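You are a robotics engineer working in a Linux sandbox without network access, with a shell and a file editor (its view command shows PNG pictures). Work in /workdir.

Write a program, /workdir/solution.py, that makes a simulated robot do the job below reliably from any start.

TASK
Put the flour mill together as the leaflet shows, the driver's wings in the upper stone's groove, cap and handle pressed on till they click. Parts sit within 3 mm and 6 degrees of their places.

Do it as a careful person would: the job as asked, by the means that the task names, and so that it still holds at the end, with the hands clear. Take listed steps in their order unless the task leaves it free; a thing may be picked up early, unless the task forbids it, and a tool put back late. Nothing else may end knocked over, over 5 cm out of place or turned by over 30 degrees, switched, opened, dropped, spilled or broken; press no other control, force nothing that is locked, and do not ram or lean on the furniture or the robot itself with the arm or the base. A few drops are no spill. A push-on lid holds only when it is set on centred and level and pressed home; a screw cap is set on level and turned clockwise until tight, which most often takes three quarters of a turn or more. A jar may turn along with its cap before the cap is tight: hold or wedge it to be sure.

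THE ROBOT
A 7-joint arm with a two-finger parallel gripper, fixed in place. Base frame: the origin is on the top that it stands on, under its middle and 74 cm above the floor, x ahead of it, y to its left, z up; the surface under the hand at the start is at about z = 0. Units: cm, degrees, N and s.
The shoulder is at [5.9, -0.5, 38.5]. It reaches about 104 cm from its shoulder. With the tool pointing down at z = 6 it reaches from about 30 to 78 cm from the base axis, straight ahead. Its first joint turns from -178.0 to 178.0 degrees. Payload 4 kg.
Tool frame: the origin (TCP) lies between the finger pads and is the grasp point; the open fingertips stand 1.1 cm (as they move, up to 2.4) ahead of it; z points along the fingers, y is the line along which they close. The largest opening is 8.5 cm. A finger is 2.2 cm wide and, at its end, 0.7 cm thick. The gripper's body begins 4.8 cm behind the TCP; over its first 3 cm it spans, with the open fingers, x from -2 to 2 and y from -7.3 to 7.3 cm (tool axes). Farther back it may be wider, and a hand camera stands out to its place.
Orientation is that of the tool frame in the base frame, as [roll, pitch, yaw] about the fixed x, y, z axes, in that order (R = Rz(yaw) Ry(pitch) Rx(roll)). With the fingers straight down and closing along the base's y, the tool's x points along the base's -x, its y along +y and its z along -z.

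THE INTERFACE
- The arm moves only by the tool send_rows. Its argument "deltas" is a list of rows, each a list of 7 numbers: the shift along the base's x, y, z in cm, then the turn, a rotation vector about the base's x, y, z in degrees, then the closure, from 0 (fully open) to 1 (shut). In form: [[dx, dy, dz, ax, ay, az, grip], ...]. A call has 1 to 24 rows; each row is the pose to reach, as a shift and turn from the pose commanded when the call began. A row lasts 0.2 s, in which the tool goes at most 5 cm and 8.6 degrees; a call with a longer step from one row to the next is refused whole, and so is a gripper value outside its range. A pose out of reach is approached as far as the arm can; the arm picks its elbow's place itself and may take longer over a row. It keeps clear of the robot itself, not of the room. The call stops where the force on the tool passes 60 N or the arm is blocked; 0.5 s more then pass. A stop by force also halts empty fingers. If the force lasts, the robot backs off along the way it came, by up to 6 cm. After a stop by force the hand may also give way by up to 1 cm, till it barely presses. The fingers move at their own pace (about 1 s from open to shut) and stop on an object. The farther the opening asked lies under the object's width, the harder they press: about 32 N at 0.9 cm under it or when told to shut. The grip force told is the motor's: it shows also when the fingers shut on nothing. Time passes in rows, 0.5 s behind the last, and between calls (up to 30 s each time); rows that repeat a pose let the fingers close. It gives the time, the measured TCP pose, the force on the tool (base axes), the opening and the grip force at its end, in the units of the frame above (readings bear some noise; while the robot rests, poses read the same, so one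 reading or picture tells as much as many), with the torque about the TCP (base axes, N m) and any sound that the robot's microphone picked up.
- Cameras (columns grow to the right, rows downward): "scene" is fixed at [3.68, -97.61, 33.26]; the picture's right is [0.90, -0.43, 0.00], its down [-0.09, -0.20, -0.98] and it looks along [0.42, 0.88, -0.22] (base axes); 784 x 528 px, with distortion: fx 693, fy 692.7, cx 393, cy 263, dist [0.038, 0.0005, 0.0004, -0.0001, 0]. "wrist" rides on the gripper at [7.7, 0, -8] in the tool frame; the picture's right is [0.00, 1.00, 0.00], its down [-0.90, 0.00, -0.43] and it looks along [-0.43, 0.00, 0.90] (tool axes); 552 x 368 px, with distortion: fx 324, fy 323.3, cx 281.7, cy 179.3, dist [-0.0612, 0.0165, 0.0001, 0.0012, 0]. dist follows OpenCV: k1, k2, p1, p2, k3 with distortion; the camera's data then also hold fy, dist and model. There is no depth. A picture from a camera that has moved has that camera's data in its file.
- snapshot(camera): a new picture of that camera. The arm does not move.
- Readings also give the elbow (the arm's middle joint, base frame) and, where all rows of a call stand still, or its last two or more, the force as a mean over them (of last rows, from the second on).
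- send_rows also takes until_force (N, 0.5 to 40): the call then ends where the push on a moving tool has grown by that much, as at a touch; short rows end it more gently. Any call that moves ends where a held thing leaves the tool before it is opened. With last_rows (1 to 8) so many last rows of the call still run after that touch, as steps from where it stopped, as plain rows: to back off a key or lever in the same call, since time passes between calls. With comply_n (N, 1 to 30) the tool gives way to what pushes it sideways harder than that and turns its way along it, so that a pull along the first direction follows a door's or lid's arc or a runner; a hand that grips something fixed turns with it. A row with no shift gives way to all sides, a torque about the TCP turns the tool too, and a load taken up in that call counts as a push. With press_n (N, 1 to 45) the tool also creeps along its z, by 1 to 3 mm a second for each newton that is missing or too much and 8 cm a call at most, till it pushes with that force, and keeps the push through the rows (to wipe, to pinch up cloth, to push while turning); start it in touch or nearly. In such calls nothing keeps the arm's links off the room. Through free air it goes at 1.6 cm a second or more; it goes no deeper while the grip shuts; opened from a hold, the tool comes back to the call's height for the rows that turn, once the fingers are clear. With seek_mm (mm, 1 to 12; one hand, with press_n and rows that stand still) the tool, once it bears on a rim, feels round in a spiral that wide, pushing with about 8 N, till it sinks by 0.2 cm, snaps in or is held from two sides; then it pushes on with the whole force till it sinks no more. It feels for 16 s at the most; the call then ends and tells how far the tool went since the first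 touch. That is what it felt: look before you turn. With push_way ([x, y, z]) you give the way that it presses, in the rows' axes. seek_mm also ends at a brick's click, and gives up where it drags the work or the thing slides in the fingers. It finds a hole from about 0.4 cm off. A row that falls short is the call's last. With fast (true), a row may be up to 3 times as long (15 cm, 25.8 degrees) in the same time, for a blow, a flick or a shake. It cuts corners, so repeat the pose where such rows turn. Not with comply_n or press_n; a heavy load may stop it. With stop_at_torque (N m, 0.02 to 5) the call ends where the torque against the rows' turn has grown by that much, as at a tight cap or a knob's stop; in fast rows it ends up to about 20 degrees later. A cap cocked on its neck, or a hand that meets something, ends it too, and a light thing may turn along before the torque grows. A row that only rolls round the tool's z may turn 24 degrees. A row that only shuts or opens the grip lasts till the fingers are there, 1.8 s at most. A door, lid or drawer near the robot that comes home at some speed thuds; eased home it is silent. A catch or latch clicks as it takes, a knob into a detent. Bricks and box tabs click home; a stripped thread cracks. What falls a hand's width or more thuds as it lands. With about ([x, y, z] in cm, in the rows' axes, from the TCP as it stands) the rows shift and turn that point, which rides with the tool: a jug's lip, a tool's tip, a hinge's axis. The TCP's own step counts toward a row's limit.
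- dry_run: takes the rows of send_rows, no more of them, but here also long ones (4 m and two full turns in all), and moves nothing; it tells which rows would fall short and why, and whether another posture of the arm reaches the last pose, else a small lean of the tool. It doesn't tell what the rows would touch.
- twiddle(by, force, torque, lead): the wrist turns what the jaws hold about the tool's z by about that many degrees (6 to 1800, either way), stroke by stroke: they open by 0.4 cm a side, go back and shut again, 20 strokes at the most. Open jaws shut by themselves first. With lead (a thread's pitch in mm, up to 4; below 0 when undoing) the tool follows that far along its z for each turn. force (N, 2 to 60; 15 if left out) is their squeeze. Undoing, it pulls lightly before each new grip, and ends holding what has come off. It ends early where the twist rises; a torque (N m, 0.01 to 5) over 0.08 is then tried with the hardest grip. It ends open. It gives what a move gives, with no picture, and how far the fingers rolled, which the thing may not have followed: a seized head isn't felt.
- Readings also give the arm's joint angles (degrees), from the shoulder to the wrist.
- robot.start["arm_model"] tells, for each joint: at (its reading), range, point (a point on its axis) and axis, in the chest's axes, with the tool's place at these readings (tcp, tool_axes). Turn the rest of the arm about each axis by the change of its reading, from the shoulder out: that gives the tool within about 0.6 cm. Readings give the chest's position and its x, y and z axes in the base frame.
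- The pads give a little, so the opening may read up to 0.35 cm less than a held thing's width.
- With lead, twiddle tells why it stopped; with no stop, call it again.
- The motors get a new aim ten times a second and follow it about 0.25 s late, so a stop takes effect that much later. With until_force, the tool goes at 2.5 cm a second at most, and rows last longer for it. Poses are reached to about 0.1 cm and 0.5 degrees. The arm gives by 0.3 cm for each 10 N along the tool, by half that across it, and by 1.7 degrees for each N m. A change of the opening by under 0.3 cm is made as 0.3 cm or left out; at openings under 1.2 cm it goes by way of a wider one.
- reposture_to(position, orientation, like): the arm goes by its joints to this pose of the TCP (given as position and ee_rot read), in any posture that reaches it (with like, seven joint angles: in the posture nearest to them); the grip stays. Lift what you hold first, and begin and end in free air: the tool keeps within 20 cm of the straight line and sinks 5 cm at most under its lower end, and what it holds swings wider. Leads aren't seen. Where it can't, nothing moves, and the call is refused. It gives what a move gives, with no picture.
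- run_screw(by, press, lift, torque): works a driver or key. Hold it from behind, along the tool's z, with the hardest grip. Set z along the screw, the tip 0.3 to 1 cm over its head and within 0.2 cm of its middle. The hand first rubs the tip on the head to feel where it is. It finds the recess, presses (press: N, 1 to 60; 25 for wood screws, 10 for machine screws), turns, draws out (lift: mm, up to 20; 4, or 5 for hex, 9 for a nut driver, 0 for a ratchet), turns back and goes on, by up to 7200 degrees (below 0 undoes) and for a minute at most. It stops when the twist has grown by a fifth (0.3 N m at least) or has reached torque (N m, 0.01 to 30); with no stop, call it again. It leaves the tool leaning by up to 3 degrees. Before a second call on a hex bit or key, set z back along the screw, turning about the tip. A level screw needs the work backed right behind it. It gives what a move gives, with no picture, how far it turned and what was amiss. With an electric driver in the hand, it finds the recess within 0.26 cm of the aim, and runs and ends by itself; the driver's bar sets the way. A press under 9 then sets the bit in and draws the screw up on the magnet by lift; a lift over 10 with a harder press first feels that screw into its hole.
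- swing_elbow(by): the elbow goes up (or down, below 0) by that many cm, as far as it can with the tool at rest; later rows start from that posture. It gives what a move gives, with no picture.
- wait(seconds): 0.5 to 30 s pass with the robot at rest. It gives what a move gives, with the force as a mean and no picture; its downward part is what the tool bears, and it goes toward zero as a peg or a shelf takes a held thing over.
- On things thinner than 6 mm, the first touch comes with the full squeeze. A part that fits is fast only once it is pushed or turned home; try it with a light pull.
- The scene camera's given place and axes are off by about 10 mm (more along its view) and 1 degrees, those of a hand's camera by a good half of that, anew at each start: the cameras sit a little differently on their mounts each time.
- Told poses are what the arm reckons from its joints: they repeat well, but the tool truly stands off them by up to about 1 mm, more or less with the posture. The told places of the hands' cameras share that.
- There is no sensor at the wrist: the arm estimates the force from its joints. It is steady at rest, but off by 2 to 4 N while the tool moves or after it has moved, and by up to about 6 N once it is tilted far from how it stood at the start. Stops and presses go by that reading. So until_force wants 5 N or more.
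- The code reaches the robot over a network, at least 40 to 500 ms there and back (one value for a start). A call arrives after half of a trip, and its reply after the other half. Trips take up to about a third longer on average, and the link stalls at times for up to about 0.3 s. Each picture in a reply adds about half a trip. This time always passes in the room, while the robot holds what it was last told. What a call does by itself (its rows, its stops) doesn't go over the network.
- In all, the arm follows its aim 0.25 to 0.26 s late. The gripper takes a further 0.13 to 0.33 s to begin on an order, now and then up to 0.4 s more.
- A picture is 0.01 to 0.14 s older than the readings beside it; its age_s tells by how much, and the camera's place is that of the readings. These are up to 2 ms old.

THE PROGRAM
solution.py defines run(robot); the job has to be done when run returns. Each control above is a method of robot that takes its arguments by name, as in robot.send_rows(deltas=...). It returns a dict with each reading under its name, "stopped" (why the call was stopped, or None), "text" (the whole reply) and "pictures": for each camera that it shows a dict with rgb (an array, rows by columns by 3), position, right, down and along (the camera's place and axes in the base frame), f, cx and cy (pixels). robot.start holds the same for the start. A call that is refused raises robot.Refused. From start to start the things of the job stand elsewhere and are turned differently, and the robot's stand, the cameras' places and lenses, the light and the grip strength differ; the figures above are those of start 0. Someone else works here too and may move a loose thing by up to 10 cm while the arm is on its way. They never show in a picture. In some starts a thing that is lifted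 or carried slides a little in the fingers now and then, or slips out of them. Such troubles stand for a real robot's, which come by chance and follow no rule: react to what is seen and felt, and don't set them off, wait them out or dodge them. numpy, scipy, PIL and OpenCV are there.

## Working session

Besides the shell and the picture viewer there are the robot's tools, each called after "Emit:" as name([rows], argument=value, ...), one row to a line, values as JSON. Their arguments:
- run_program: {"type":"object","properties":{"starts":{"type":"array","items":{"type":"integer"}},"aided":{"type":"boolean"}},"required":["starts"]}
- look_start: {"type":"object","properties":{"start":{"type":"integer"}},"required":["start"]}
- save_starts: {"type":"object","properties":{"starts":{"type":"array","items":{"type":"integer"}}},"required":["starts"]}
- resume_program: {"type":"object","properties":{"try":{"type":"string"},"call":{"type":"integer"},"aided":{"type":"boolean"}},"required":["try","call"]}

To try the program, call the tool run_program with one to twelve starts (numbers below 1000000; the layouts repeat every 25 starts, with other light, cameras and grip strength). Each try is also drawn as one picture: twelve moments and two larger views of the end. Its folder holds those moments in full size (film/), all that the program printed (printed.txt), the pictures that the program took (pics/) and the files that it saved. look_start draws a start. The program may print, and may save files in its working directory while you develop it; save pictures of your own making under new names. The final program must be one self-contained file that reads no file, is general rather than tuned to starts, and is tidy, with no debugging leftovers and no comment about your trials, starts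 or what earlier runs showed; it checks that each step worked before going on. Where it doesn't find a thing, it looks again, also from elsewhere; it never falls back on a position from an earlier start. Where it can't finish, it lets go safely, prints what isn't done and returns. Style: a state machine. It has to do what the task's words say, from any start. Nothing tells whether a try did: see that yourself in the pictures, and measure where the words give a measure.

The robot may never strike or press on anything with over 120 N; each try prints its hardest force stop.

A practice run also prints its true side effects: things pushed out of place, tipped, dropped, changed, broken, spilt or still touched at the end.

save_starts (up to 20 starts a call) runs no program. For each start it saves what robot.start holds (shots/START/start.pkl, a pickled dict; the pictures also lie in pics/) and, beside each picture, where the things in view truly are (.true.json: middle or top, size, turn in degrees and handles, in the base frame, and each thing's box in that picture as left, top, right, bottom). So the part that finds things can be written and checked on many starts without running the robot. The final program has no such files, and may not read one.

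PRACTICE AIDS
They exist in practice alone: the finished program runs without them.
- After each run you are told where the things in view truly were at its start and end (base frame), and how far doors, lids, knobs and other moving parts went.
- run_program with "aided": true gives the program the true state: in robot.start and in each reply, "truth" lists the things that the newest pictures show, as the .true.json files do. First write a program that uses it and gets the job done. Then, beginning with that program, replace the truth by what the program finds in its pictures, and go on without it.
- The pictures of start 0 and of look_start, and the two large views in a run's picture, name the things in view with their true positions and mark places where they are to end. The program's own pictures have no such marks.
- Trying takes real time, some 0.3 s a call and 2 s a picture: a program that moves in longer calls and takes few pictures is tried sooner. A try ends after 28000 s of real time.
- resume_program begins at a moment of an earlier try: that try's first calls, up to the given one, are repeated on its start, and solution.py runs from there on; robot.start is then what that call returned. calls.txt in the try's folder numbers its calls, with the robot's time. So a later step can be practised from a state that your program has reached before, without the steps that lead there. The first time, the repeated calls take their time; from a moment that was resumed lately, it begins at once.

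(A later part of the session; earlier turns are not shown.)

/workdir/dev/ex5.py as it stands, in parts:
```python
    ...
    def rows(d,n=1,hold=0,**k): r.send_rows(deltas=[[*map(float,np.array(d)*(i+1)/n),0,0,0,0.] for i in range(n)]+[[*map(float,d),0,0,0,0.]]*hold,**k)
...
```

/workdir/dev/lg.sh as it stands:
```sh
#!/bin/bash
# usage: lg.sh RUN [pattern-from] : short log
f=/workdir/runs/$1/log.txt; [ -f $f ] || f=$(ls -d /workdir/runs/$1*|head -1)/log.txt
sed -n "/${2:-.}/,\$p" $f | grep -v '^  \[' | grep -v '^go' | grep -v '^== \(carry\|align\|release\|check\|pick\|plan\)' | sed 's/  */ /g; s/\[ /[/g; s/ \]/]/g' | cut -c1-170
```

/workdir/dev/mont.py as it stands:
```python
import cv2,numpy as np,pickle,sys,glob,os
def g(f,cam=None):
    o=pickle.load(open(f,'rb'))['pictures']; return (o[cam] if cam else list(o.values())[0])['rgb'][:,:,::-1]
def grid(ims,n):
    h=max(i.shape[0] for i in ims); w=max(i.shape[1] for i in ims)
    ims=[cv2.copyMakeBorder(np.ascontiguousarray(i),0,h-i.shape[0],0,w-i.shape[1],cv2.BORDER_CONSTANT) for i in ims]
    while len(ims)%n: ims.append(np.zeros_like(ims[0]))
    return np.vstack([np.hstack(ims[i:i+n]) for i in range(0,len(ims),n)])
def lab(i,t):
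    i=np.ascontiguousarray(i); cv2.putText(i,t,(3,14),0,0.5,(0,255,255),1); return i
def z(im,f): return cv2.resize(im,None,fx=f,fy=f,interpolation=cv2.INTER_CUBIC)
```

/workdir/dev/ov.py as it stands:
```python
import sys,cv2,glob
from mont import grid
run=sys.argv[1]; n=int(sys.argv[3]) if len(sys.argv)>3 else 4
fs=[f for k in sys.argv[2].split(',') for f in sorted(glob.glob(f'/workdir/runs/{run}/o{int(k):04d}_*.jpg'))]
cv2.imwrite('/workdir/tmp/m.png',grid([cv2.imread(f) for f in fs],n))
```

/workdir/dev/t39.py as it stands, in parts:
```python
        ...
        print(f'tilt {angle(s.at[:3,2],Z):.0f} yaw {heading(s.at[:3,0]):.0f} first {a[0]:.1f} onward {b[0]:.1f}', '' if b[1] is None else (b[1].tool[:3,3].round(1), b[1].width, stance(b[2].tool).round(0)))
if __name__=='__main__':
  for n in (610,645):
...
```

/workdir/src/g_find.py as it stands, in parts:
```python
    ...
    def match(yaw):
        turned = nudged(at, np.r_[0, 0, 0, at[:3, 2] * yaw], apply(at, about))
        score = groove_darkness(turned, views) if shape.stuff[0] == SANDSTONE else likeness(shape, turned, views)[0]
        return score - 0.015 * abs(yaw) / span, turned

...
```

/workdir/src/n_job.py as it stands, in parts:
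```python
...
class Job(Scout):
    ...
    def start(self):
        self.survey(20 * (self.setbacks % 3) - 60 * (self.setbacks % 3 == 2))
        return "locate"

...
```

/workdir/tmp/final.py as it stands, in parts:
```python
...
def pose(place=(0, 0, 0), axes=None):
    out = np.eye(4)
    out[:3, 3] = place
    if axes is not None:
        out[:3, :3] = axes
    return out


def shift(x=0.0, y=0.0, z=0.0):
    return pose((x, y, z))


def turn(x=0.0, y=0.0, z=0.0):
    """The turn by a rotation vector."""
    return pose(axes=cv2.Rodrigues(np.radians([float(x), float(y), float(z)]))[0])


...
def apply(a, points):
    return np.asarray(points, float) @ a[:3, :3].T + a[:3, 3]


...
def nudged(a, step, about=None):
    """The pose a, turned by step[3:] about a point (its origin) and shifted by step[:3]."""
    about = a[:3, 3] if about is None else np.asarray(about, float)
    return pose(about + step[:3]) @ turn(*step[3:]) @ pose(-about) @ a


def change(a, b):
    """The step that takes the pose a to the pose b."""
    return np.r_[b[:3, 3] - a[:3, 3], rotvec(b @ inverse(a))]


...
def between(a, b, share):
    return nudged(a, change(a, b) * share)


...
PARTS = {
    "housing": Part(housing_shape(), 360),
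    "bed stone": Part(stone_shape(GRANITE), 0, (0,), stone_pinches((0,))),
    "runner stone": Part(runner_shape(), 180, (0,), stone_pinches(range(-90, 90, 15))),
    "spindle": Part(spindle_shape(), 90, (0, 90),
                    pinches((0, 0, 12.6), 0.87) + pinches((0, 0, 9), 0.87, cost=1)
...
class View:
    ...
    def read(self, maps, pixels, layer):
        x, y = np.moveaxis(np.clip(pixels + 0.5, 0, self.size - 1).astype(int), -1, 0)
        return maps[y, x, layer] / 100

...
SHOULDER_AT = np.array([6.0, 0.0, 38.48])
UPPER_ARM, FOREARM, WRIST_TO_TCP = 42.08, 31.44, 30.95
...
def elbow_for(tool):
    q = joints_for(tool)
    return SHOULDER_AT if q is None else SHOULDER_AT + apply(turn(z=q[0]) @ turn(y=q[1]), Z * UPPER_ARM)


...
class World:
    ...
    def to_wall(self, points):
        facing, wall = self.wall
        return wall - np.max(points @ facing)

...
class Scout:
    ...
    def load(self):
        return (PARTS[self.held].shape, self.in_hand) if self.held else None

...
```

```bash
cd /workdir && dev/lg.sh 044_start47 '== locate handle' | head -70
```

```text
== locate handle
measure handle 0.03 at [47.8 23.95 3.26] yaw 2.0 tilt 0.0 ERR [-6.9 8.05 2.06] y0.0 t-85 ***
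seek handle 0.55 at [54.69 15.74 1.21] yaw 147.3 tilt 83.7 ERR [-0.01 -0.16 0.01] y0.0 t-1
measure handle 0.66 at [54.72 15.77 1.18] yaw 144.9 tilt 85.5 ERR [0.02 -0.13 -0.02] y0.0 t0
plan 3.2 [-1.91 0. 4.39] 1.04 [19. 52.9 3.23 -3.53 16.7 -141.94] 4.6 3.06 [11.82 42.77 21.81 -65.85 -23.74 109.83] 4.6 False
before pick [0.56] [-0.01 -0. 0. 0.01 -0. -0.]
gripped 2.57 2.6 [0.09 -0.03 0.04]
held 0.34 [0. -0.02 0.08 0.28 -0.56 -0.03] at [49.27 7.29 25.22] yaw -60.5 tilt 0.9 ERR [-0.23 0.29 -0.08] y0.0 t-26
held 0.39 [0. -0.03 -0. -0.03 -0.58 -0.04] at [49.14 7.33 23.2] yaw -60.1 tilt 0.8 ERR [-0.16 0.33 -0.] y0.0 t-26
guide [0.42] [0.09 -0.03 0.01 0. 0. -0.15] at [52.13 4.38 18.16] yaw 134.6 tilt 0.4 ERR [0.13 -0.12 0.06] y-0.4 t0
== insert handle
 descend False 0.26 [0. 0. 0. 0. 0. 0.] [1. -1.3 3.4] 1
== click handle
 touch -1.03 [0.2 -0.2 2.3] 1
 press 9 -2.23 [-0.3 -0.2 1.4] 1
 press 13 -2.68 [-2.1 0. 12.4] 1
 press 17 -2.78 [-4. 1.3 16.6] 1
 press 21 -2.83 [-4.8 2.2 20.6] 1
 press 26 -2.99 [-6.4 3.2 26.5] 1
 press 31 -3.06 [-7.5 4.2 32.4] 1
 press 38 -3.14 [-8.7 4.4 37.6] 1
 press 45 -3.21 [-11. 6.7 44.7] 1
!! untangle [-9.2, 31.4, -27.6, 101.8, 18.0, 51.1, 93.5]
mill [0.47] at [55.72 2.42 3.52] yaw 136.7 tilt 0.0 ERR [0.02 -0.18 0.02] y-0.3 t0
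spindle [-0.11 0.1 3.95 0.6 -1.01 178.83] at [54.89 1.46 11.77] yaw -44.5 tilt 0.7 ERR [-0.01 -0.34 -0.03] y-0.5 t-1
check 0.1 [0.89 0.69] at [49.75 7.28 20.37] yaw -60.3 tilt 1.6 ERR [20.55 3.88 19.17] y0.0 t-83 ***
seek handle 0.54 at [29.18 3.29 1.14] yaw 48.1 tilt 85.1 ERR [-0.02 -0.11 -0.06] y0.0 t0
measure handle 0.66 at [29.22 3.35 1.23] yaw 48.7 tilt 85.2 ERR [0.02 -0.05 0.03] y0.0 t0
plan 3.5 [0. -1.72 2.3] 3.6 [9.32 23.82 2.84 -15.63 12.27 37.63] 6.6 0.24 [30.52 47.47 3.91 -4.84 -1.25 14.48] 6.6 True
before pick [0.54] [-0.03 -0.02 0.01 -0.01 -0.02 -0.31]
gripped 4.56 4.6 [-0.07 0.05 0.02]
held 0.59 [0.01 0.02 0.04 -0.22 -0.28 0.12] at [47.08 24.05 5.48] yaw -134.7 tilt 84.8 ERR [-0.02 -0.15 -0.02] y0.0 t-0
held 0.67 [-0.03 -0.03 -0.05 -0.65 -0.79 0.72] at [47.01 23.98 3.49] yaw -134.3 tilt 84.0 ERR [0.01 -0.22 -0.01] y0.0 t-1
== insert handle
 descend False -0.01 [0. 0. 0. 0. 0. 0.] [-0.2 -0.6 2.5] 1
== locate handle
measure handle 0.67 at [46.93 24.08 2.21] yaw -137.0 tilt 84.6 ERR [0.03 -0.12 0.01] y0.0 t-0
plan 3.2 [-1.76 0. 4.72] 0.97 [27.91 48.18 4.18 22.68 10.47 104.13] 4.6 2.25 [11.62 42.85 22.13 -56.36 -20.57 110.06] 4.6 False
before pick [0.58] [-0.01 0.01 -0. 0. 0. 0.11]
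gripped 2.57 2.6 [-0.02 0.01 -0.03]
held 0.51 [-0.03 -0.02 0.03 0.1 -0.05 0.02] at [49.31 7.23 25.17] yaw -60.0 tilt 0.1 ERR [0.11 -0.07 0.07] y0.0 t0
held 0.58 [-0.01 -0. 0. 0.14 -0.05 0.01] at [49.23 7.34 23.12] yaw -60.5 tilt 0.2 ERR [0.13 -0.06 0.12] y0.0 t0
guide [0.44] [0.09 0.1 -0.01 -0. -0. -0.19] at [52.26 4.5 18.15] yaw 134.5 tilt 0.4 ERR [0.26 -0.4 0.05] y0.5 t0
== insert handle
 descend False 2.0 [0. 0. 0. 0. 0. 0.] [1.3 -0.6 4.6] 1
held 0.51 [-0.01 -0. 0.01 0.31 0.1 -0.03] at [49.34 7.38 21.74] yaw -60.6 tilt 0.4 ERR [0.14 -0.12 0.14] y0.0 t-3
 descend False 0.51 [-0.09 0.08 0. 0. 0. 0.5] [0.5 -0.2 1.3] 1
== click handle
 touch 0.17 [-0.6 0.5 4.1] 1
 press 9 0.09 [-0.7 0.3 7.9] 1
 press 13 0.01 [-1.8 0.7 12.5] 1
 press 17 -0.08 [-2.3 2.3 16.5] 1
 press 21 -0.19 [-3.7 2.9 21.] 2
mill [0.47] at [55.72 2.42 3.52] yaw 136.7 tilt 0.0 ERR [0.02 -0.18 0.02] y-0.3 t0
spindle [-0.11 0.1 3.95 0.6 -1.01 178.83] at [54.89 1.46 11.77] yaw -44.5 tilt 0.7 ERR [-0.01 -0.24 -0.03] y1.5 t1
check 0.56 [0.5 0.16] at [49.15 7.56 19.86] yaw -60.4 tilt 0.4 ERR [-0.05 -0.14 0.06] y0.0 t0
== locate handle
measure drawer 0.57 at [64.4 -14.79 2.86] yaw 39.6 tilt 0.0 ERR [-0. -0.09 -0.04] y-0.4 t0
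plan 3.1 [0. -0.28 2.34] 0.0 [-15.84 62.71 3.36 0. 0. -34.51] 8.52 0.0 [10.57 58.54 3.05 0. 0. 36.14] 8.52 False
before pick [0.49] [-0.02 0.03 0. 0.13 0.1 -0.01]
gripped 6.6 6.6 [0.08 0.03 0.06]
held 0.48 [-0.06 -0. 0.02 0.22 -0.59 0.48] at [65.82 13.09 4.85] yaw 137.0 tilt 0.6 ERR [0.02 -0.11 0.05] y-0.0 t1
held 0.56 [-0.02 -0.01 -0. -0.49 0.41 0.08] at [65.74 13.03 2.77] yaw 137.1 tilt 0.5 ERR [0.04 -0.17 0.07] y0.1 t0
guide [0.] [-0.11 -0.12 0.01 0.01 -0. 0.19] at [55.61 2.31 3.53] yaw 136.9 tilt 0.0 ERR [-0.09 -0.29 0.03] y-0.1 t0
== insert drawer
 descend True 2.96 [0. 0. 0. 0. 0. 0.] [2.7 1.2 2.9] 2
== shut drawer
 touch 0.09 [1. 2.1 0.4] 2
mill [0.54] at [55.69 2.43 3.53] yaw 136.7 tilt 0.0 ERR [-0.01 -0.07 0.03] y-0.3 t0
spindle [-0.11 -0.05 3.94 0.61 -1.02 178.63] at [54.96 1.58 11.77] yaw -44.6 tilt 0.7 ERR [0.06 -0.12 -0.03] y1.4 t1
```

```bash
cd /workdir && grep -l 'leant\|hardest press' runs/0[2-4]*/log.txt | tr '\n' ' '; echo; grep -h -o "the [a-z ]* leant on[^']*" runs/0[2-4]*/log.txt | sort | uniq -c; cat src/f_kin.py; cat runs/044_start28/printed.txt | tail -5; grep -n 'held 0.3[49]' -B1 runs/044_start47/log.txt | cut -c1-80
```

```text
runs/024_start7/log.txt runs/029_start7/log.txt runs/029_start9/log.txt runs/033_start17/log.txt runs/036_start1/log.txt runs/036_start39/log.txt runs/044_start28/log.txt 
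      2 the forearm leant on something,up to 15 N
      3 the forearm leant on something,up to 19 N
      2 the forearm leant on something,up to 49 N
      1 the forearm leant on something,up to 5 N
      1 the forearm leant on something,up to 56 N
      1 the forearm leant on something,up to 74 N
      1 the forearm leant on something,up to 77 N
      1 the forearm leant on something,up to 78 N
      1 the wrist leant on something,up to 11 N
      1 the wrist leant on something,up to 13 N
      1 the wrist leant on something,up to 14 N
      1 the wrist leant on something,up to 15 N
      2 the wrist leant on something,up to 18 N
      1 the wrist leant on something,up to 69 N
      1 the wrist leant on something,up to 70 N
      1 the wrist leant on something,up to 72 N


# ----------------------------------------------------------------------------
# The arm's reach and the hand's bulk
# ----------------------------------------------------------------------------

SHOULDER_AT = np.array([6.0, 0.0, 38.48])
UPPER_ARM, FOREARM, WRIST_TO_TCP = 42.08, 31.44, 30.95
FARTHEST, NEAREST = 73.0, 25.2
FULL_OPENING = 8.52
DOWN = np.diag([1.0, -1.0, -1.0, 1.0])


def joints_for(tool):
    """The joint angles with the elbow up, or None out of reach."""
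    wrist = tool[:3, 3] - WRIST_TO_TCP * tool[:3, 2] - SHOULDER_AT
    span = math.sqrt(wrist @ wrist)
    if not NEAREST - 0.3 < span < FARTHEST + 0.2:
        return None
    elbow = math.acos((span ** 2 - UPPER_ARM ** 2 - FOREARM ** 2) / (2 * UPPER_ARM * FOREARM))
    lean = (math.atan2(math.hypot(wrist[0], wrist[1]), wrist[2])
            - math.atan2(FOREARM * math.sin(elbow), UPPER_ARM + FOREARM * math.cos(elbow)))
    base = heading(wrist)
    m = (turn(y=-math.degrees(lean + elbow)) @ turn(z=-base) @ tool)[:3, :3] * (-1, -1, 1)
    return np.array([base, math.degrees(lean), 0.0, math.degrees(elbow), -heading(m[:, 2]),
                     angle(m[:, 2], Z), -heading((-m[2, 0], m[2, 1]))])


def elbow_for(tool):
    q = joints_for(tool)
    return SHOULDER_AT if q is None else SHOULDER_AT + apply(turn(z=q[0]) @ turn(y=q[1]), Z * UPPER_ARM)


def passable(tool):
    q = joints_for(tool)
    return q is not None and abs(q[0]) < 88 and abs(q[4]) < 125 and 5 < q[5] < 118


def strain(tool):
    """How near the pose is to the arm's limits: 0 at ease, infinite beyond them."""
    q = joints_for(tool)
    if q is None or abs(q[0]) > 82 or abs(q[4]) > 115 or not 10 < q[5] < 114 or abs(q[6]) > 168:
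        return math.inf
    over = ((abs(q[0]) - 60) / 20, (28 - q[3]) / 15, (q[3] - 135) / 10, (abs(q[4]) - 70) / 40, (26 - q[5]) / 9,
            (q[5] - 102) / 12, (abs(q[6]) - 125) / 35)
    return sum(max(v, 0) ** 2 for v in over)


def stance(tool):
    """A pose as its bearing, radius and height, the tool's tilt about the radial and side axes, and its spin."""
    arm = tool[:3, 3] - SHOULDER_AT
    local = turn(z=-heading(arm)) @ tool
    tilt = swing(-Z, local[:3, 2])
    return np.r_[heading(arm), math.hypot(*arm[:2]), tool[2, 3], rotvec(tilt)[:2],
                 heading((inverse(tilt) @ local)[:3, 0])]


def from_stance(s):
    return shift(*SHOULDER_AT[:2]) @ turn(z=s[0]) @ shift(s[1], 0, s[2]) @ turn(s[3], s[4]) @ turn(z=s[5]) @ DOWN


def within_reach(tool):
    """The pose, leant about the TCP just as far as the wrist needs to get there."""
    arm = tool[:3, 3] - SHOULDER_AT
    span = np.linalg.norm(arm - WRIST_TO_TCP * tool[:3, 2])
    allowed = min(max(span, NEAREST), FARTHEST)
    if allowed == span:
        return tool
    far = np.linalg.norm(arm)
    wanted = math.acos(np.clip((far ** 2 + WRIST_TO_TCP ** 2 - allowed ** 2) / (2 * far * WRIST_TO_TCP), -1, 1))
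    by = unit(np.cross(tool[:3, 2], arm)) * (angle(tool[:3, 2], arm) - math.degrees(wanted))
    return nudged(tool, np.r_[0, 0, 0, by])


def fingertip(opening):
    """How far the fingertips stand ahead of the TCP."""
    return math.sqrt(5.715 ** 2 - (0.5 * opening - 0.6) ** 2) - 3.29


@lru_cache(256)
def finger_boxes(opening):
    """The moving part of the hand, as (low, high) corners in the tool's frame."""
    inner, tip = opening / 2, fingertip(opening)
    one = np.array([[(-1.1, inner, tip - 1.3), (1.1, inner + 0.75, tip)],
                    [(-1.1, inner, tip - 3.75), (1.1, inner + 1.3, tip - 1.3)],
                    [(-1.9, inner, tip - 5.5), (1.9, inner + 3.1, tip - 3.75)],
                    [(-1.95, inner * 0.6, -6.5), (1.95, min(inner + 2.6, 5.5), max(tip - 5.5, -4.8))],
                    [(-1.25, inner, -5.9), (1.25, min(inner + 4.2, 7.4), max(tip - 5.5, -4.8))]])
    other = one.copy()
    other[:, :, 1] = -one[:, ::-1, 1]
    return np.r_[one, other]


BODY_BOXES = np.array([[(-1.15, -3.8, -7.0), (1.15, 3.8, -4.85)],
                       [(-1.25, -7.4, -9.5), (1.25, 7.4, -5.85)],
                       [(-2.0, -4.5, -9.5), (2.0, 4.5, -6.2)],
                       [(-3.8, -4.3, -26.0), (3.8, 4.3, -7.0)],
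                       [(3.5, -1.7, -12.0), (10.2, 1.7, -6.0)],
                       [(-5.9, -2.2, -11.5), (-3.0, 2.2, -6.0)],
                       [(3.0, -5.0, -17.0), (8.6, 5.0, -10.8)],
                       [(-5.5, -6.0, -36.5), (5.5, 6.0, -22.0)]])
BOX_CORNERS = np.array([(i, j, k) for i in (0, 1) for j in (0, 1) for k in (0, 1)])


def corners_of(boxes):
    return np.where(BOX_CORNERS, boxes[:, None, 1], boxes[:, None, 0]).reshape(-1, 3)


def cloud_gap(frame, boxes, cloud, most=3.0):
    """How near boxes that ride with a frame come to a cloud of points; below zero where they take one in."""
    local = (cloud - frame[:3, 3]) @ frame[:3, :3]
    for axis in (2, 0, 1):
        along = local[:, axis]
        local = local[(along > boxes[:, 0, axis].min() - most) & (along < boxes[:, 1, axis].max() + most)]
    x, y, z = (np.maximum(boxes[:, 0, axis, None] - along, along - boxes[:, 1, axis, None])
               for axis, along in enumerate(local.T))
    inside = np.maximum(np.maximum(x, y), z).min(initial=most)
    if inside <= 0:
        return inside
    return math.sqrt((np.maximum(x, 0) ** 2 + np.maximum(y, 0) ** 2 + np.maximum(z, 0) ** 2).min(initial=most ** 2))


def hand_shape(opening):
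    boxes = finger_boxes(opening)
    parts = [box(*b.T, IRON) for b in boxes[[0, 1, 2, 5, 6, 7]] + np.array([[-0.06], [0.06]])]
    return sum(parts[1:], parts[0])
The mill is put together.
330-  [199] snap
331:held 0.34 [-0.02 -0.02  0.04  0.08  0.08  5.  ] at [54.87  1.58 21.75] yaw -
--
604-  [364] snap
605:held 0.34 [ 0.    0.01 -0.01  1.85  0.65 -0.04] at [54.77  1.54 25.77] yaw 1
--
1181-  [712] snap
1182:held 0.34 [ 0.   -0.02  0.08  0.28 -0.56 -0.03] at [49.27  7.29 25.22] yaw 
--
1185-  [715] snap
1186:held 0.39 [ 0.   -0.03 -0.   -0.03 -0.58 -0.04] at [49.14  7.33 23.2 ] yaw 
```

```bash
cd /workdir && for f in runs/029_start{7,9} runs/033_start17 runs/036_start{1,39}; do echo "#### $f"; awk '/^== /{st=$0} /^go /{g=$0} /leant on/{print st; print g; print prev; print $0} {prev=$0}' $f/log.txt | sed 's/; the commanded pose is now the measured one//; s/,.hardest.*//' | cut -c1-270; done; python dev/ov.py 044_start47 712,715 2
```

```text
#### runs/029_start7
== locate spring
go [  63.22   33.05    9.99  -31.53  -11.43 -141.64] over 12.99 3
  [227]  1x[-0.0,-0.0,2.17,0.0,0.0,0.0,0.0] p=[26.99,31.55,13.06] F=[-0.9,0.0,0.9] w=8.52 q=[68,44,17,104,-15,49,-30]  
  [228]  24x[-3.1,2.08,0.0,15.87,-40.88,-68.92,0.0] p=[24.44,33.36,13.1] F=[-1.2,2.1,0.4] w=8.52 q=[110,46,42,122,-8,22,-133]  ['the forearm leant on something,up to 49 N'
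== locate spring
go [  63.22   33.05    9.99  -31.53  -11.43 -141.64] over 12.99 3
  [228]  24x[-3.1,2.08,0.0,15.87,-40.88,-68.92,0.0] p=[24.44,33.36,13.1] F=[-1.2,2.1,0.4] w=8.52 q=[110,46,42,122,-8,22,-133]  ['the forearm leant on something,up to 49 N'
  [229]  10x[-3.1,-4.09,0.0,11.06,-9.57,-14.58,0.0] p=[22.49,31.62,12.98] F=[-0.7,2.6,0.7] w=8.52 q=[114,45,36,128,16,17,-171]  ["out of reach,approached as far as the arm can: row 4 (row 4: the arm would meet the robot's body; short by 0.7 cm and 3.0 degrees)",'the for
== locate spring
go [  63.22   33.05    9.99  -31.53  -11.43 -141.64] over 12.99 3
LAB !! spring 1 stopped on the way: it fell short
  [230]  3x[0.0,0.0,0.0,0.0,0.0,0.0,0.0] p=[22.48,31.63,12.98] F=[-0.5,2.5,0.5] w=8.52 q=[114,45,36,128,16,17,-171]  ['mean force: [-0.66,2.6,0.57]','the forearm leant on something,up to 19 N'
== locate spring
go [  55.81   37.24   10.99   -0.2    15.   -134.23] over 10.99 1
go [  55.81   37.24   10.99   -0.2    15.   -134.23] over 10.99 1
  [231]  11x[4.44,-0.82,-1.99,-5.35,36.01,-12.37,0.0] p=[26.9,30.9,10.96] F=[-0.2,0.3,0.2] w=8.52 q=[59,45,5,106,-5,44,-130]  ['the forearm leant on something,up to 19 N'
#### runs/029_start9
== pick handle
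go [ 52.89  52.52   9.09 -23.19  -1.61 -90.31] over 9.09 1
  [1068]  24x[-0.55,0.36,-0.56,1.07,-9.12,-81.62,0.0] p=[38.64,41.27,10.05] F=[0.8,-0.4,0.0] w=8.51 q=[66,51,16,90,-6,39,52]  
  [1069]  24x[-0.84,0.55,-0.86,23.22,-24.19,-121.4,0.0] p=[38.66,41.91,10.18] F=[1.2,0.2,0.8] w=8.51 q=[92,63,52,90,-35,46,-55] stopped in row 24: the arm was blocked (forearm on something outside) ['the forearm leant on something,up to 77 N'
#### runs/033_start17
== pick cap
go [ 53.32  48.34   9.09 -19.94  10.31 -95.74] over 9.09 1
  [636]  15x[-0.24,0.28,-0.22,-1.03,-9.85,-56.66,0.0] p=[35.42,38.23,9.54] F=[-2.2,0.0,-0.9] w=8.5 q=[75,53,27,94,-16,44,28]  
  [637]  15x[-0.24,0.28,-0.22,1.39,-14.85,-55.57,0.0] p=[36.19,38.56,10.39] F=[-3.0,0.0,2.3] w=8.5 q=[83,58,40,90,-25,51,-22] stopped in row 15: the arm was blocked (forearm on something outside) ['the forearm leant on something,up to 74 N'
#### runs/036_start1
== align crank
go [-47.29  47.54   7.64 -49.91   1.67 149.04] over 13.41 3
held 0.34 [  0.08   0.01   0.08  10.68  -0.04 -10.37] at [ 35.35 -39.69   5.47] yaw -100.4 tilt 48.1 ERR [-0.65  0.31 -0.53] y-11.4 t-1 ***
  [540]  8x[-0.29,0.41,-2.3,-10.55,0.1,10.34,1.0] p=[38.22,-34.75,5.62] F=[1.8,0.1,-1.7] w=1.6 q=[-14,71,2,93,62,62,70]  ['the wrist leant on something,up to 11 N']
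== align crank
go [-47.29  47.54   7.64 -49.91   1.67 149.04] over 13.41 3
  [540]  8x[-0.29,0.41,-2.3,-10.55,0.1,10.34,1.0] p=[38.22,-34.75,5.62] F=[1.8,0.1,-1.7] w=1.6 q=[-14,71,2,93,62,62,70]  ['the wrist leant on something,up to 11 N']
  [541] wait seconds=0.5 p=[38.21,-34.74,5.62] F=[1.9,0.1,-1.6] w=1.6 q=[-14,71,3,93,62,62,70]  ['mean force: [1.91,0.11,-1.66]','the wrist leant on something,up to 13 N']
== align crank
go [-47.29  47.54   7.64 -49.91   1.67 149.04] over 13.41 3
held 0.33 [ 0.01 -0.    0.01  3.15 -0.19 -2.38] at [ 36.1  -40.19   4.19] yaw -92.3 tilt 48.4 ERR [-0.9   0.11 -0.81] y-13.3 t-1 ***
  [543]  2x[-0.31,0.33,-0.36,-3.05,0.43,2.31,1.0] p=[39.09,-35.64,6.86] F=[0.4,-1.2,-2.2] w=1.6 q=[-12,70,5,94,64,61,65] stopped in row 2: the arm was blocked (hand on something outside) ['the wrist leant on something,up to 69 N'
== align crank
go [-47.29  47.54   7.64 -49.91   1.67 149.04] over 13.41 3
  [543]  2x[-0.31,0.33,-0.36,-3.05,0.43,2.31,1.0] p=[39.09,-35.64,6.86] F=[0.4,-1.2,-2.2] w=1.6 q=[-12,70,5,94,64,61,65] stopped in row 2: the arm was blocked (hand on something outside) ['the wrist leant on something,up to 69 N'
  [544] wait seconds=0.5 p=[39.09,-35.65,6.88] F=[0.4,-0.9,-2.4] w=1.6 q=[-12,70,5,95,64,61,65]  ['mean force: [0.36,-0.89,-2.42]','the wrist leant on something,up to 14 N'
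== align crank
go [-47.29  47.54   7.64 -49.91   1.67 149.04] over 13.41 3
held 0.23 [-0.   -0.01  0.    2.34 -0.29 -1.72] at [ 37.09 -41.22   5.59] yaw -92.7 tilt 51.3 ERR [-0.91 -0.02 -1.01] y-14.7 t0 ***
  [546]  10x[-1.28,1.3,-2.29,-1.37,3.36,2.72,1.0] until_force=7.0 p=[39.77,-36.02,7.44] F=[1.1,-1.1,-3.1] w=1.6 q=[-11,70,6,95,65,61,63] stopped in row 7: the arm was blocked (hand on something outside) ['the wrist leant on something,up to 70 N'
== insert crank
go [-47.29  47.54   7.64 -49.91   1.67 149.04] over 13.41 3
  [time] 02:42:05 cpu 297 sim 1382 send_rows 1116 wait 102 snapshot 72 swing_elbow 18
  [547]  24x[-1.94,1.64,-3.34,0.38,4.71,1.93,1.0] until_force=7.0 p=[39.19,-35.36,8.48] F=[0.6,-0.5,-1.1] w=1.6 q=[-10,69,6,97,66,62,63] stopped in row 7: the arm was blocked (hand on something outside) ['the wrist leant on something,up to 72 N'
== insert crank
go [-47.29  47.54   7.64 -49.91   1.67 149.04] over 13.41 3
  descend False 4.6 [0. 0. 0. 0. 0. 0.] [ 0.6 -0.5 -1.1] 0
  [548] wait seconds=0.5 p=[39.2,-35.4,8.53] F=[0.3,-0.3,-1.6] w=1.6 q=[-10,69,6,97,66,62,63]  ['mean force: [0.39,-0.23,-1.58]','the wrist leant on something,up to 15 N'
== release crank
go [-47.29  47.54   7.64 -49.91   1.67 149.04] over 13.41 3
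  [time] 02:42:38 cpu 298 sim 1386 send_rows 1135 wait 111 snapshot 73 swing_elbow 18
  [550]  3x[0.0,0.0,0.0,0.0,0.0,0.0,0.72] p=[39.26,-35.48,8.63] F=[0.0,-0.3,-1.7] w=2.44 q=[-10,69,6,96,66,62,63]  ['mean force: [0.0,-0.2,-1.68]','the wrist leant on something,up to 18 N'
== release crank
go [-47.29  47.54   7.64 -49.91   1.67 149.04] over 13.41 3
  [550]  3x[0.0,0.0,0.0,0.0,0.0,0.0,0.72] p=[39.26,-35.48,8.63] F=[0.0,-0.3,-1.7] w=2.44 q=[-10,69,6,96,66,62,63]  ['mean force: [0.0,-0.2,-1.68]','the wrist leant on something,up to 18 N'
  [551]  7x[3.35,0.0,3.72,0.0,0.0,0.0,0.72] p=[42.44,-35.11,12.04] F=[1.1,-1.8,-2.6] w=2.44 q=[-10,66,5,92,63,66,71]  ['the wrist leant on something,up to 18 N'
#### runs/036_start39
== locate hoop
go [  33.33   31.62   14.5   -31.9   -10.37 -128.56] over 14.5 1
  [529]  12x[-3.48,2.26,-0.74,-9.31,-14.18,-22.31,0.0] p=[36.02,15.6,15.22] F=[0.7,1.1,-1.3] w=8.51 q=[66,34,32,130,-3,18,-109]  
  [530]  12x[-3.58,1.7,-0.74,-1.91,-20.28,-19.95,0.0] p=[33.55,16.81,14.9] F=[-1.4,1.6,-2.4] w=8.51 q=[94,45,50,134,-12,16,-133] stopped in row 10: the arm was blocked (forearm on something outside) ['the forearm leant on something,up to 78 N'
== recover hopper
go [  33.33   31.62   14.5   -31.9   -10.37 -128.56] over 14.5 1
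  [time] 02:40:43 cpu 298 sim 1386 send_rows 1016 wait 104 snapshot 81 swing_elbow 22
  [531]  3x[0.0,0.0,0.0,0.0,0.0,0.0,0.0] p=[33.54,16.81,14.89] F=[-1.4,1.5,-2.7] w=8.51 q=[94,45,50,134,-12,16,-133]  ['mean force: [-1.46,1.6,-2.68]','the forearm leant on something,up to 19 N'
== locate hopper
go [  21.88   34.53   15.98    0.      0.   -117.11] over 15.98 1
go [  21.88   34.53   15.98    0.      0.   -117.11] over 15.98 1
  [532]  11x[4.49,-3.94,1.08,19.73,21.89,-3.65,0.0] p=[38.05,12.87,16.0] F=[-0.6,0.3,-3.2] w=8.51 q=[35,30,18,125,-19,28,-97]  ['the forearm leant on something,up to 5 N'
```

```bash
cd /workdir && grep -h '^wall' runs/044*/log.txt | tr '\n' ' '; head -c 600 runs/044_start28/calls.txt; python - <<'E'
import pickle,numpy as np
s=pickle.load(open('shots/0/start.pkl','rb')); m=s['arm_model']; print(m if not isinstance(m,dict) else {k:v for k,v in m.items()})
E
cat > dev/t62.py <<'E'
# does a plain least-squares step predict the arm's joints?
exec(open('dev/off.py').read()); import re
M=pickle.load(open('shots/0/start.pkl','rb'))['arm_model']
print(type(M))
E
```

```text
wall 58.53 wall 58.53 wall 59.36 wall 60.29 wall 58.82 wall 59.52 wall 61.28 wall 61.27 wall 61.04 wall 61.58 wall 59.56 wall 62.68 1 1.2 s send_rows
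2 1.9 s send_rows
3 6.2 s send_rows
4 10.4 s send_rows
5 14.5 s send_rows
6 15.6 s wait
7 15.7 s snapshot
8 17.7 s send_rows
9 18.8 s wait
10 18.9 s snapshot
11 21.9 s send_rows
12 23.0 s wait
13 23.1 s snapshot
14 26.1 s send_rows
15 27.2 s wait
16 27.3 s snapshot
17 29.4 s send_rows
18 30.4 s wait
19 30.5 s snapshot
20 33.7 s send_rows
21 34.8 s wait
22 34.9 s snapshot
23 52.6 s send_rows
24 53.6 s wait
25 53.7 s snapshot
26 58.2 s send_rows
27 62.4 s send_rows
28 63.5 s wait
29 63.5 s snapshot
30 67.6 s send_rows
31 71.1 s send_rows
32 74.7 s send_rows
33 78.3 s send_rows
{'at': [-10.83, 28.57, -44.91, 99.32, 22.61, 61.54, 138.41], 'range': [[-175.0, 175.0], [-126.0, 126.0], [-175.0, 175.0], [2.0, 145.0], [-175.0, 175.0], [-117.0, 117.0], [-175.0, 175.0]], 'point': [[6.0, 0.0, -12.83], [5.9, -0.53, 0.0], [15.66, -3.04, 18.48], [25.24, -4.42, 37.17], [38.65, 8.26, 27.46], [45.6, 14.45, 22.41], [45.6, 14.46, 5.66]], 'axis': [[0.0, 0.0, 1.0], [0.1879, 0.9822, 0.0], [-0.4697, 0.0899, -0.8782], [-0.4759, 0.8121, 0.3376], [-0.6577, -0.5835, 0.4765], [-0.6638, 0.7479, -0.0005], [-0.0004, 0.0003, 1.0]], 'slides': [False, False, False, False, False, False, False], 'tcp': [45.6, 14.46, -8.54], 'tool_axes': [[-1.0, 0.0, -0.0004], [0.0, 1.0, -0.0003], [0.0004, -0.0003, -1.0]]}
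```

View /workdir/tmp/m.png

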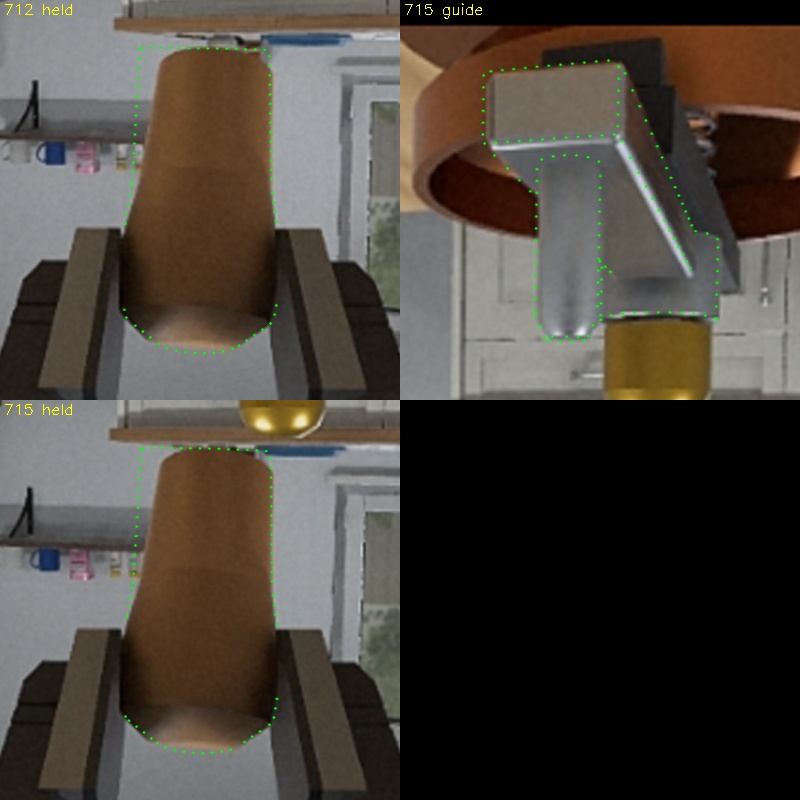

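```bash
cd /workdir && cat > dev/t62.py <<'E'
# does a plain least-squares step predict the arm's joints?
exec(open('dev/off.py').read()); import re
M=pickle.load(open('shots/0/start.pkl','rb'))['arm_model']; CH=np.array([0,0.01,38.46])
P0=np.array(M['point'])+CH; A0=np.array(M['axis']); Q0=np.array(M['at']); T0=pose(np.array(M['tcp'])+CH,np.array(M['tool_axes']).T)
def fk(q):
    T=np.eye(4); P=[];A=[]
    for p,a,d in zip(P0,A0,q-Q0):
        P.append(apply(T,p)); A.append(T[:3,:3]@a); T=T@pose(p)@turn(*(a*d))@pose(-p)
    return T@T0,np.array(P),np.array(A)
def predict(q,goal,W,n=12):
    T=fk(q)[0]; start=T
    for k in range(n):
        aim=between(start,goal,(k+1)/n)
        for _ in range(2):
            T,P,A=fk(q); J=np.r_[np.radians(np.cross(A,T[:3,3]-P)).T,A.T]
            q=q+W*(np.linalg.pinv(J*W,1e-3)@change(T,aim))
    return q
cases=[]
for f in sorted(glob.glob('runs/044*/log.txt'))[:6]:
    prev=None
    for l in open(f):
        m=re.match(r'  \[(\d+)\] (\w*) (.*?) p=\[(.*?)\].* q=\[(.*?)\]',l)
        if not m: continue
        q=np.array(eval(m[5]),float); r=re.match(r'(\d+)x\[(.*?)\]',m[3])
        if r and prev is not None and 'stopped' not in l:
            d=np.array(eval(r[2]))[:6]
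            if np.linalg.norm(d[3:])>25 and np.linalg.norm(d[:3])<12: cases.append((f[5:16],m[1],prev,d,q))
        prev=q
print(len(cases))
if __name__=='__main__':
  for W in (np.ones(7),np.array([1,1,1,1,1.3,1.3,1.3]),np.array([1,1,1,1,.8,.8,.8])):
    E=[];D=[]
    for run,n,q0,d,q1 in cases[::3]:
        T=fk(q0)[0]; qp=predict(q0,nudged(T,d),W); e1=fk(q1)[1][3]
        E.append(np.linalg.norm(fk(qp)[1][3]-e1)); D.append(np.linalg.norm(fk(q0)[1][3]-e1))
    print(W,'elbow error',np.percentile(E,[50,90,99,100]).round(1),'elbow move',np.percentile(D,[50,90,99,100]).round(1))
E
python dev/t62.py
```

```text
1224
[1. 1. 1. 1. 1. 1. 1.] elbow error [0.4 0.7 1.2 2.7] elbow move [ 4.6 13.  29.6 31.4]
[1.  1.  1.  1.  1.3 1.3 1.3] elbow error [0.8 1.6 4.2 4.6] elbow move [ 4.6 13.  29.6 31.4]
[1.  1.  1.  1.  0.8 0.8 0.8] elbow error [0.8 1.6 3.8 4.1] elbow move [ 4.6 13.  29.6 31.4]
```

```bash
cd /workdir && cat > dev/t63.py <<'E'
# elbow against the wall in logged runs
exec(open('dev/off.py').read()); import re
AXES = (Z, Y, -Z, Y, -Z, Y, -Z); LINKS = (0, 0, UPPER_ARM, 0, FOREARM, 0, WRIST_TO_TCP)
def chain(joints):
    frames = [pose(SHOULDER_AT)]
    for axis, link, by in zip(AXES, LINKS, joints):
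        frames.append(frames[-1] @ turn(*axis * by) @ shift(z=link))
    return frames[1:]
RES=[]
for d in [d for g in sys.argv[1:] for d in sorted(glob.glob('runs/'+g))]:
    cks=sorted(glob.glob(d+'/ck*'))
    if len(cks)<3: continue
    w=pickle.load(open(cks[-1],'rb'))[2]; W=World(); W.__dict__.update(w); leaf=apply(W.at['leaflet'],PARTS['leaflet'].shape.cloud); tree=KDTree(leaf); rows=[]; sw=0
    for l in open(d+'/log.txt'):
        m=re.match(r'  \[(\d+)\] (\w*) (.*?) p=\[(.*?)\].* q=\[(.*?)\]',l)
        if not m: continue
        F=chain(eval(m[5])); tool=F[-1]@turn(z=180); e=F[3][:3,3]; n=elbow_for(tool); wr=F[5][:3,3]
        rows.append((W.to_wall(e),W.to_wall(n),W.to_wall(wr),tree.query(np.linspace(e,wr,8))[0].min(),np.linalg.norm(e-n),int(m[1]),np.linalg.norm(tool[:3,3]-eval(m[4]))))
        if m[2]=='swing_elbow': RES.append((np.linalg.norm(e-n),rows[-2][4],d[5:],m[1],m[3],m[5])); sw+=1
        if 'blocked (forearm' in l: print('   hit',np.round(rows[-1],1))
    r=np.array(rows); k=r[:,0].argmin()
    print(d[5:],'elbow-wall min %.1f at %d (nominal %.1f) | nominal min %.1f wrist-wall %.1f forearm-leaflet %.1f | drift p50 %.1f max %.1f swings %d fkerr %.1f'%(r[k,0],r[k,5],r[k,1],r[:,1].min(),r[:,2].min(),r[:,3].min(),np.median(r[:,4]),r[:,4].max(),sw,r[:,6].max()))
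a=np.array([r[0] for r in RES]); print('after swing',np.percentile(a,[10,50,90,99,100]).round(1))
for r in sorted(RES,reverse=True)[:8]: print(np.round(r[:2],1),r[2:])
E
python dev/t63.py '033_*' '036_*' '044_*'
```

```text
033_start13 elbow-wall min 52.9 at 294 (nominal 53.7) | nominal min 53.4 wrist-wall 23.1 forearm-leaflet 16.8 | drift p50 4.1 max 21.3 swings 47 fkerr 1.6
033_start14 elbow-wall min 12.0 at 370 (nominal 19.6) | nominal min 19.4 wrist-wall 14.6 forearm-leaflet 11.6 | drift p50 4.0 max 14.5 swings 37 fkerr 1.4
033_start15 elbow-wall min 45.5 at 792 (nominal 48.6) | nominal min 48.6 wrist-wall 21.3 forearm-leaflet 9.4 | drift p50 3.9 max 17.9 swings 36 fkerr 1.7Traceback (most recent call last):
  File "/workdir/dev/t63.py", line 13, in <module>
    w=pickle.load(open(cks[-1],'rb'))[2]; W=World(); W.__dict__.update(w); leaf=apply(W.at['leaflet'],PARTS['leaflet'].shape.cloud); tree=KDTree(leaf); rows=[]; sw=0
                                                                                      ~~~~^^^^^^^^^^^
KeyError: 'leaflet'
```

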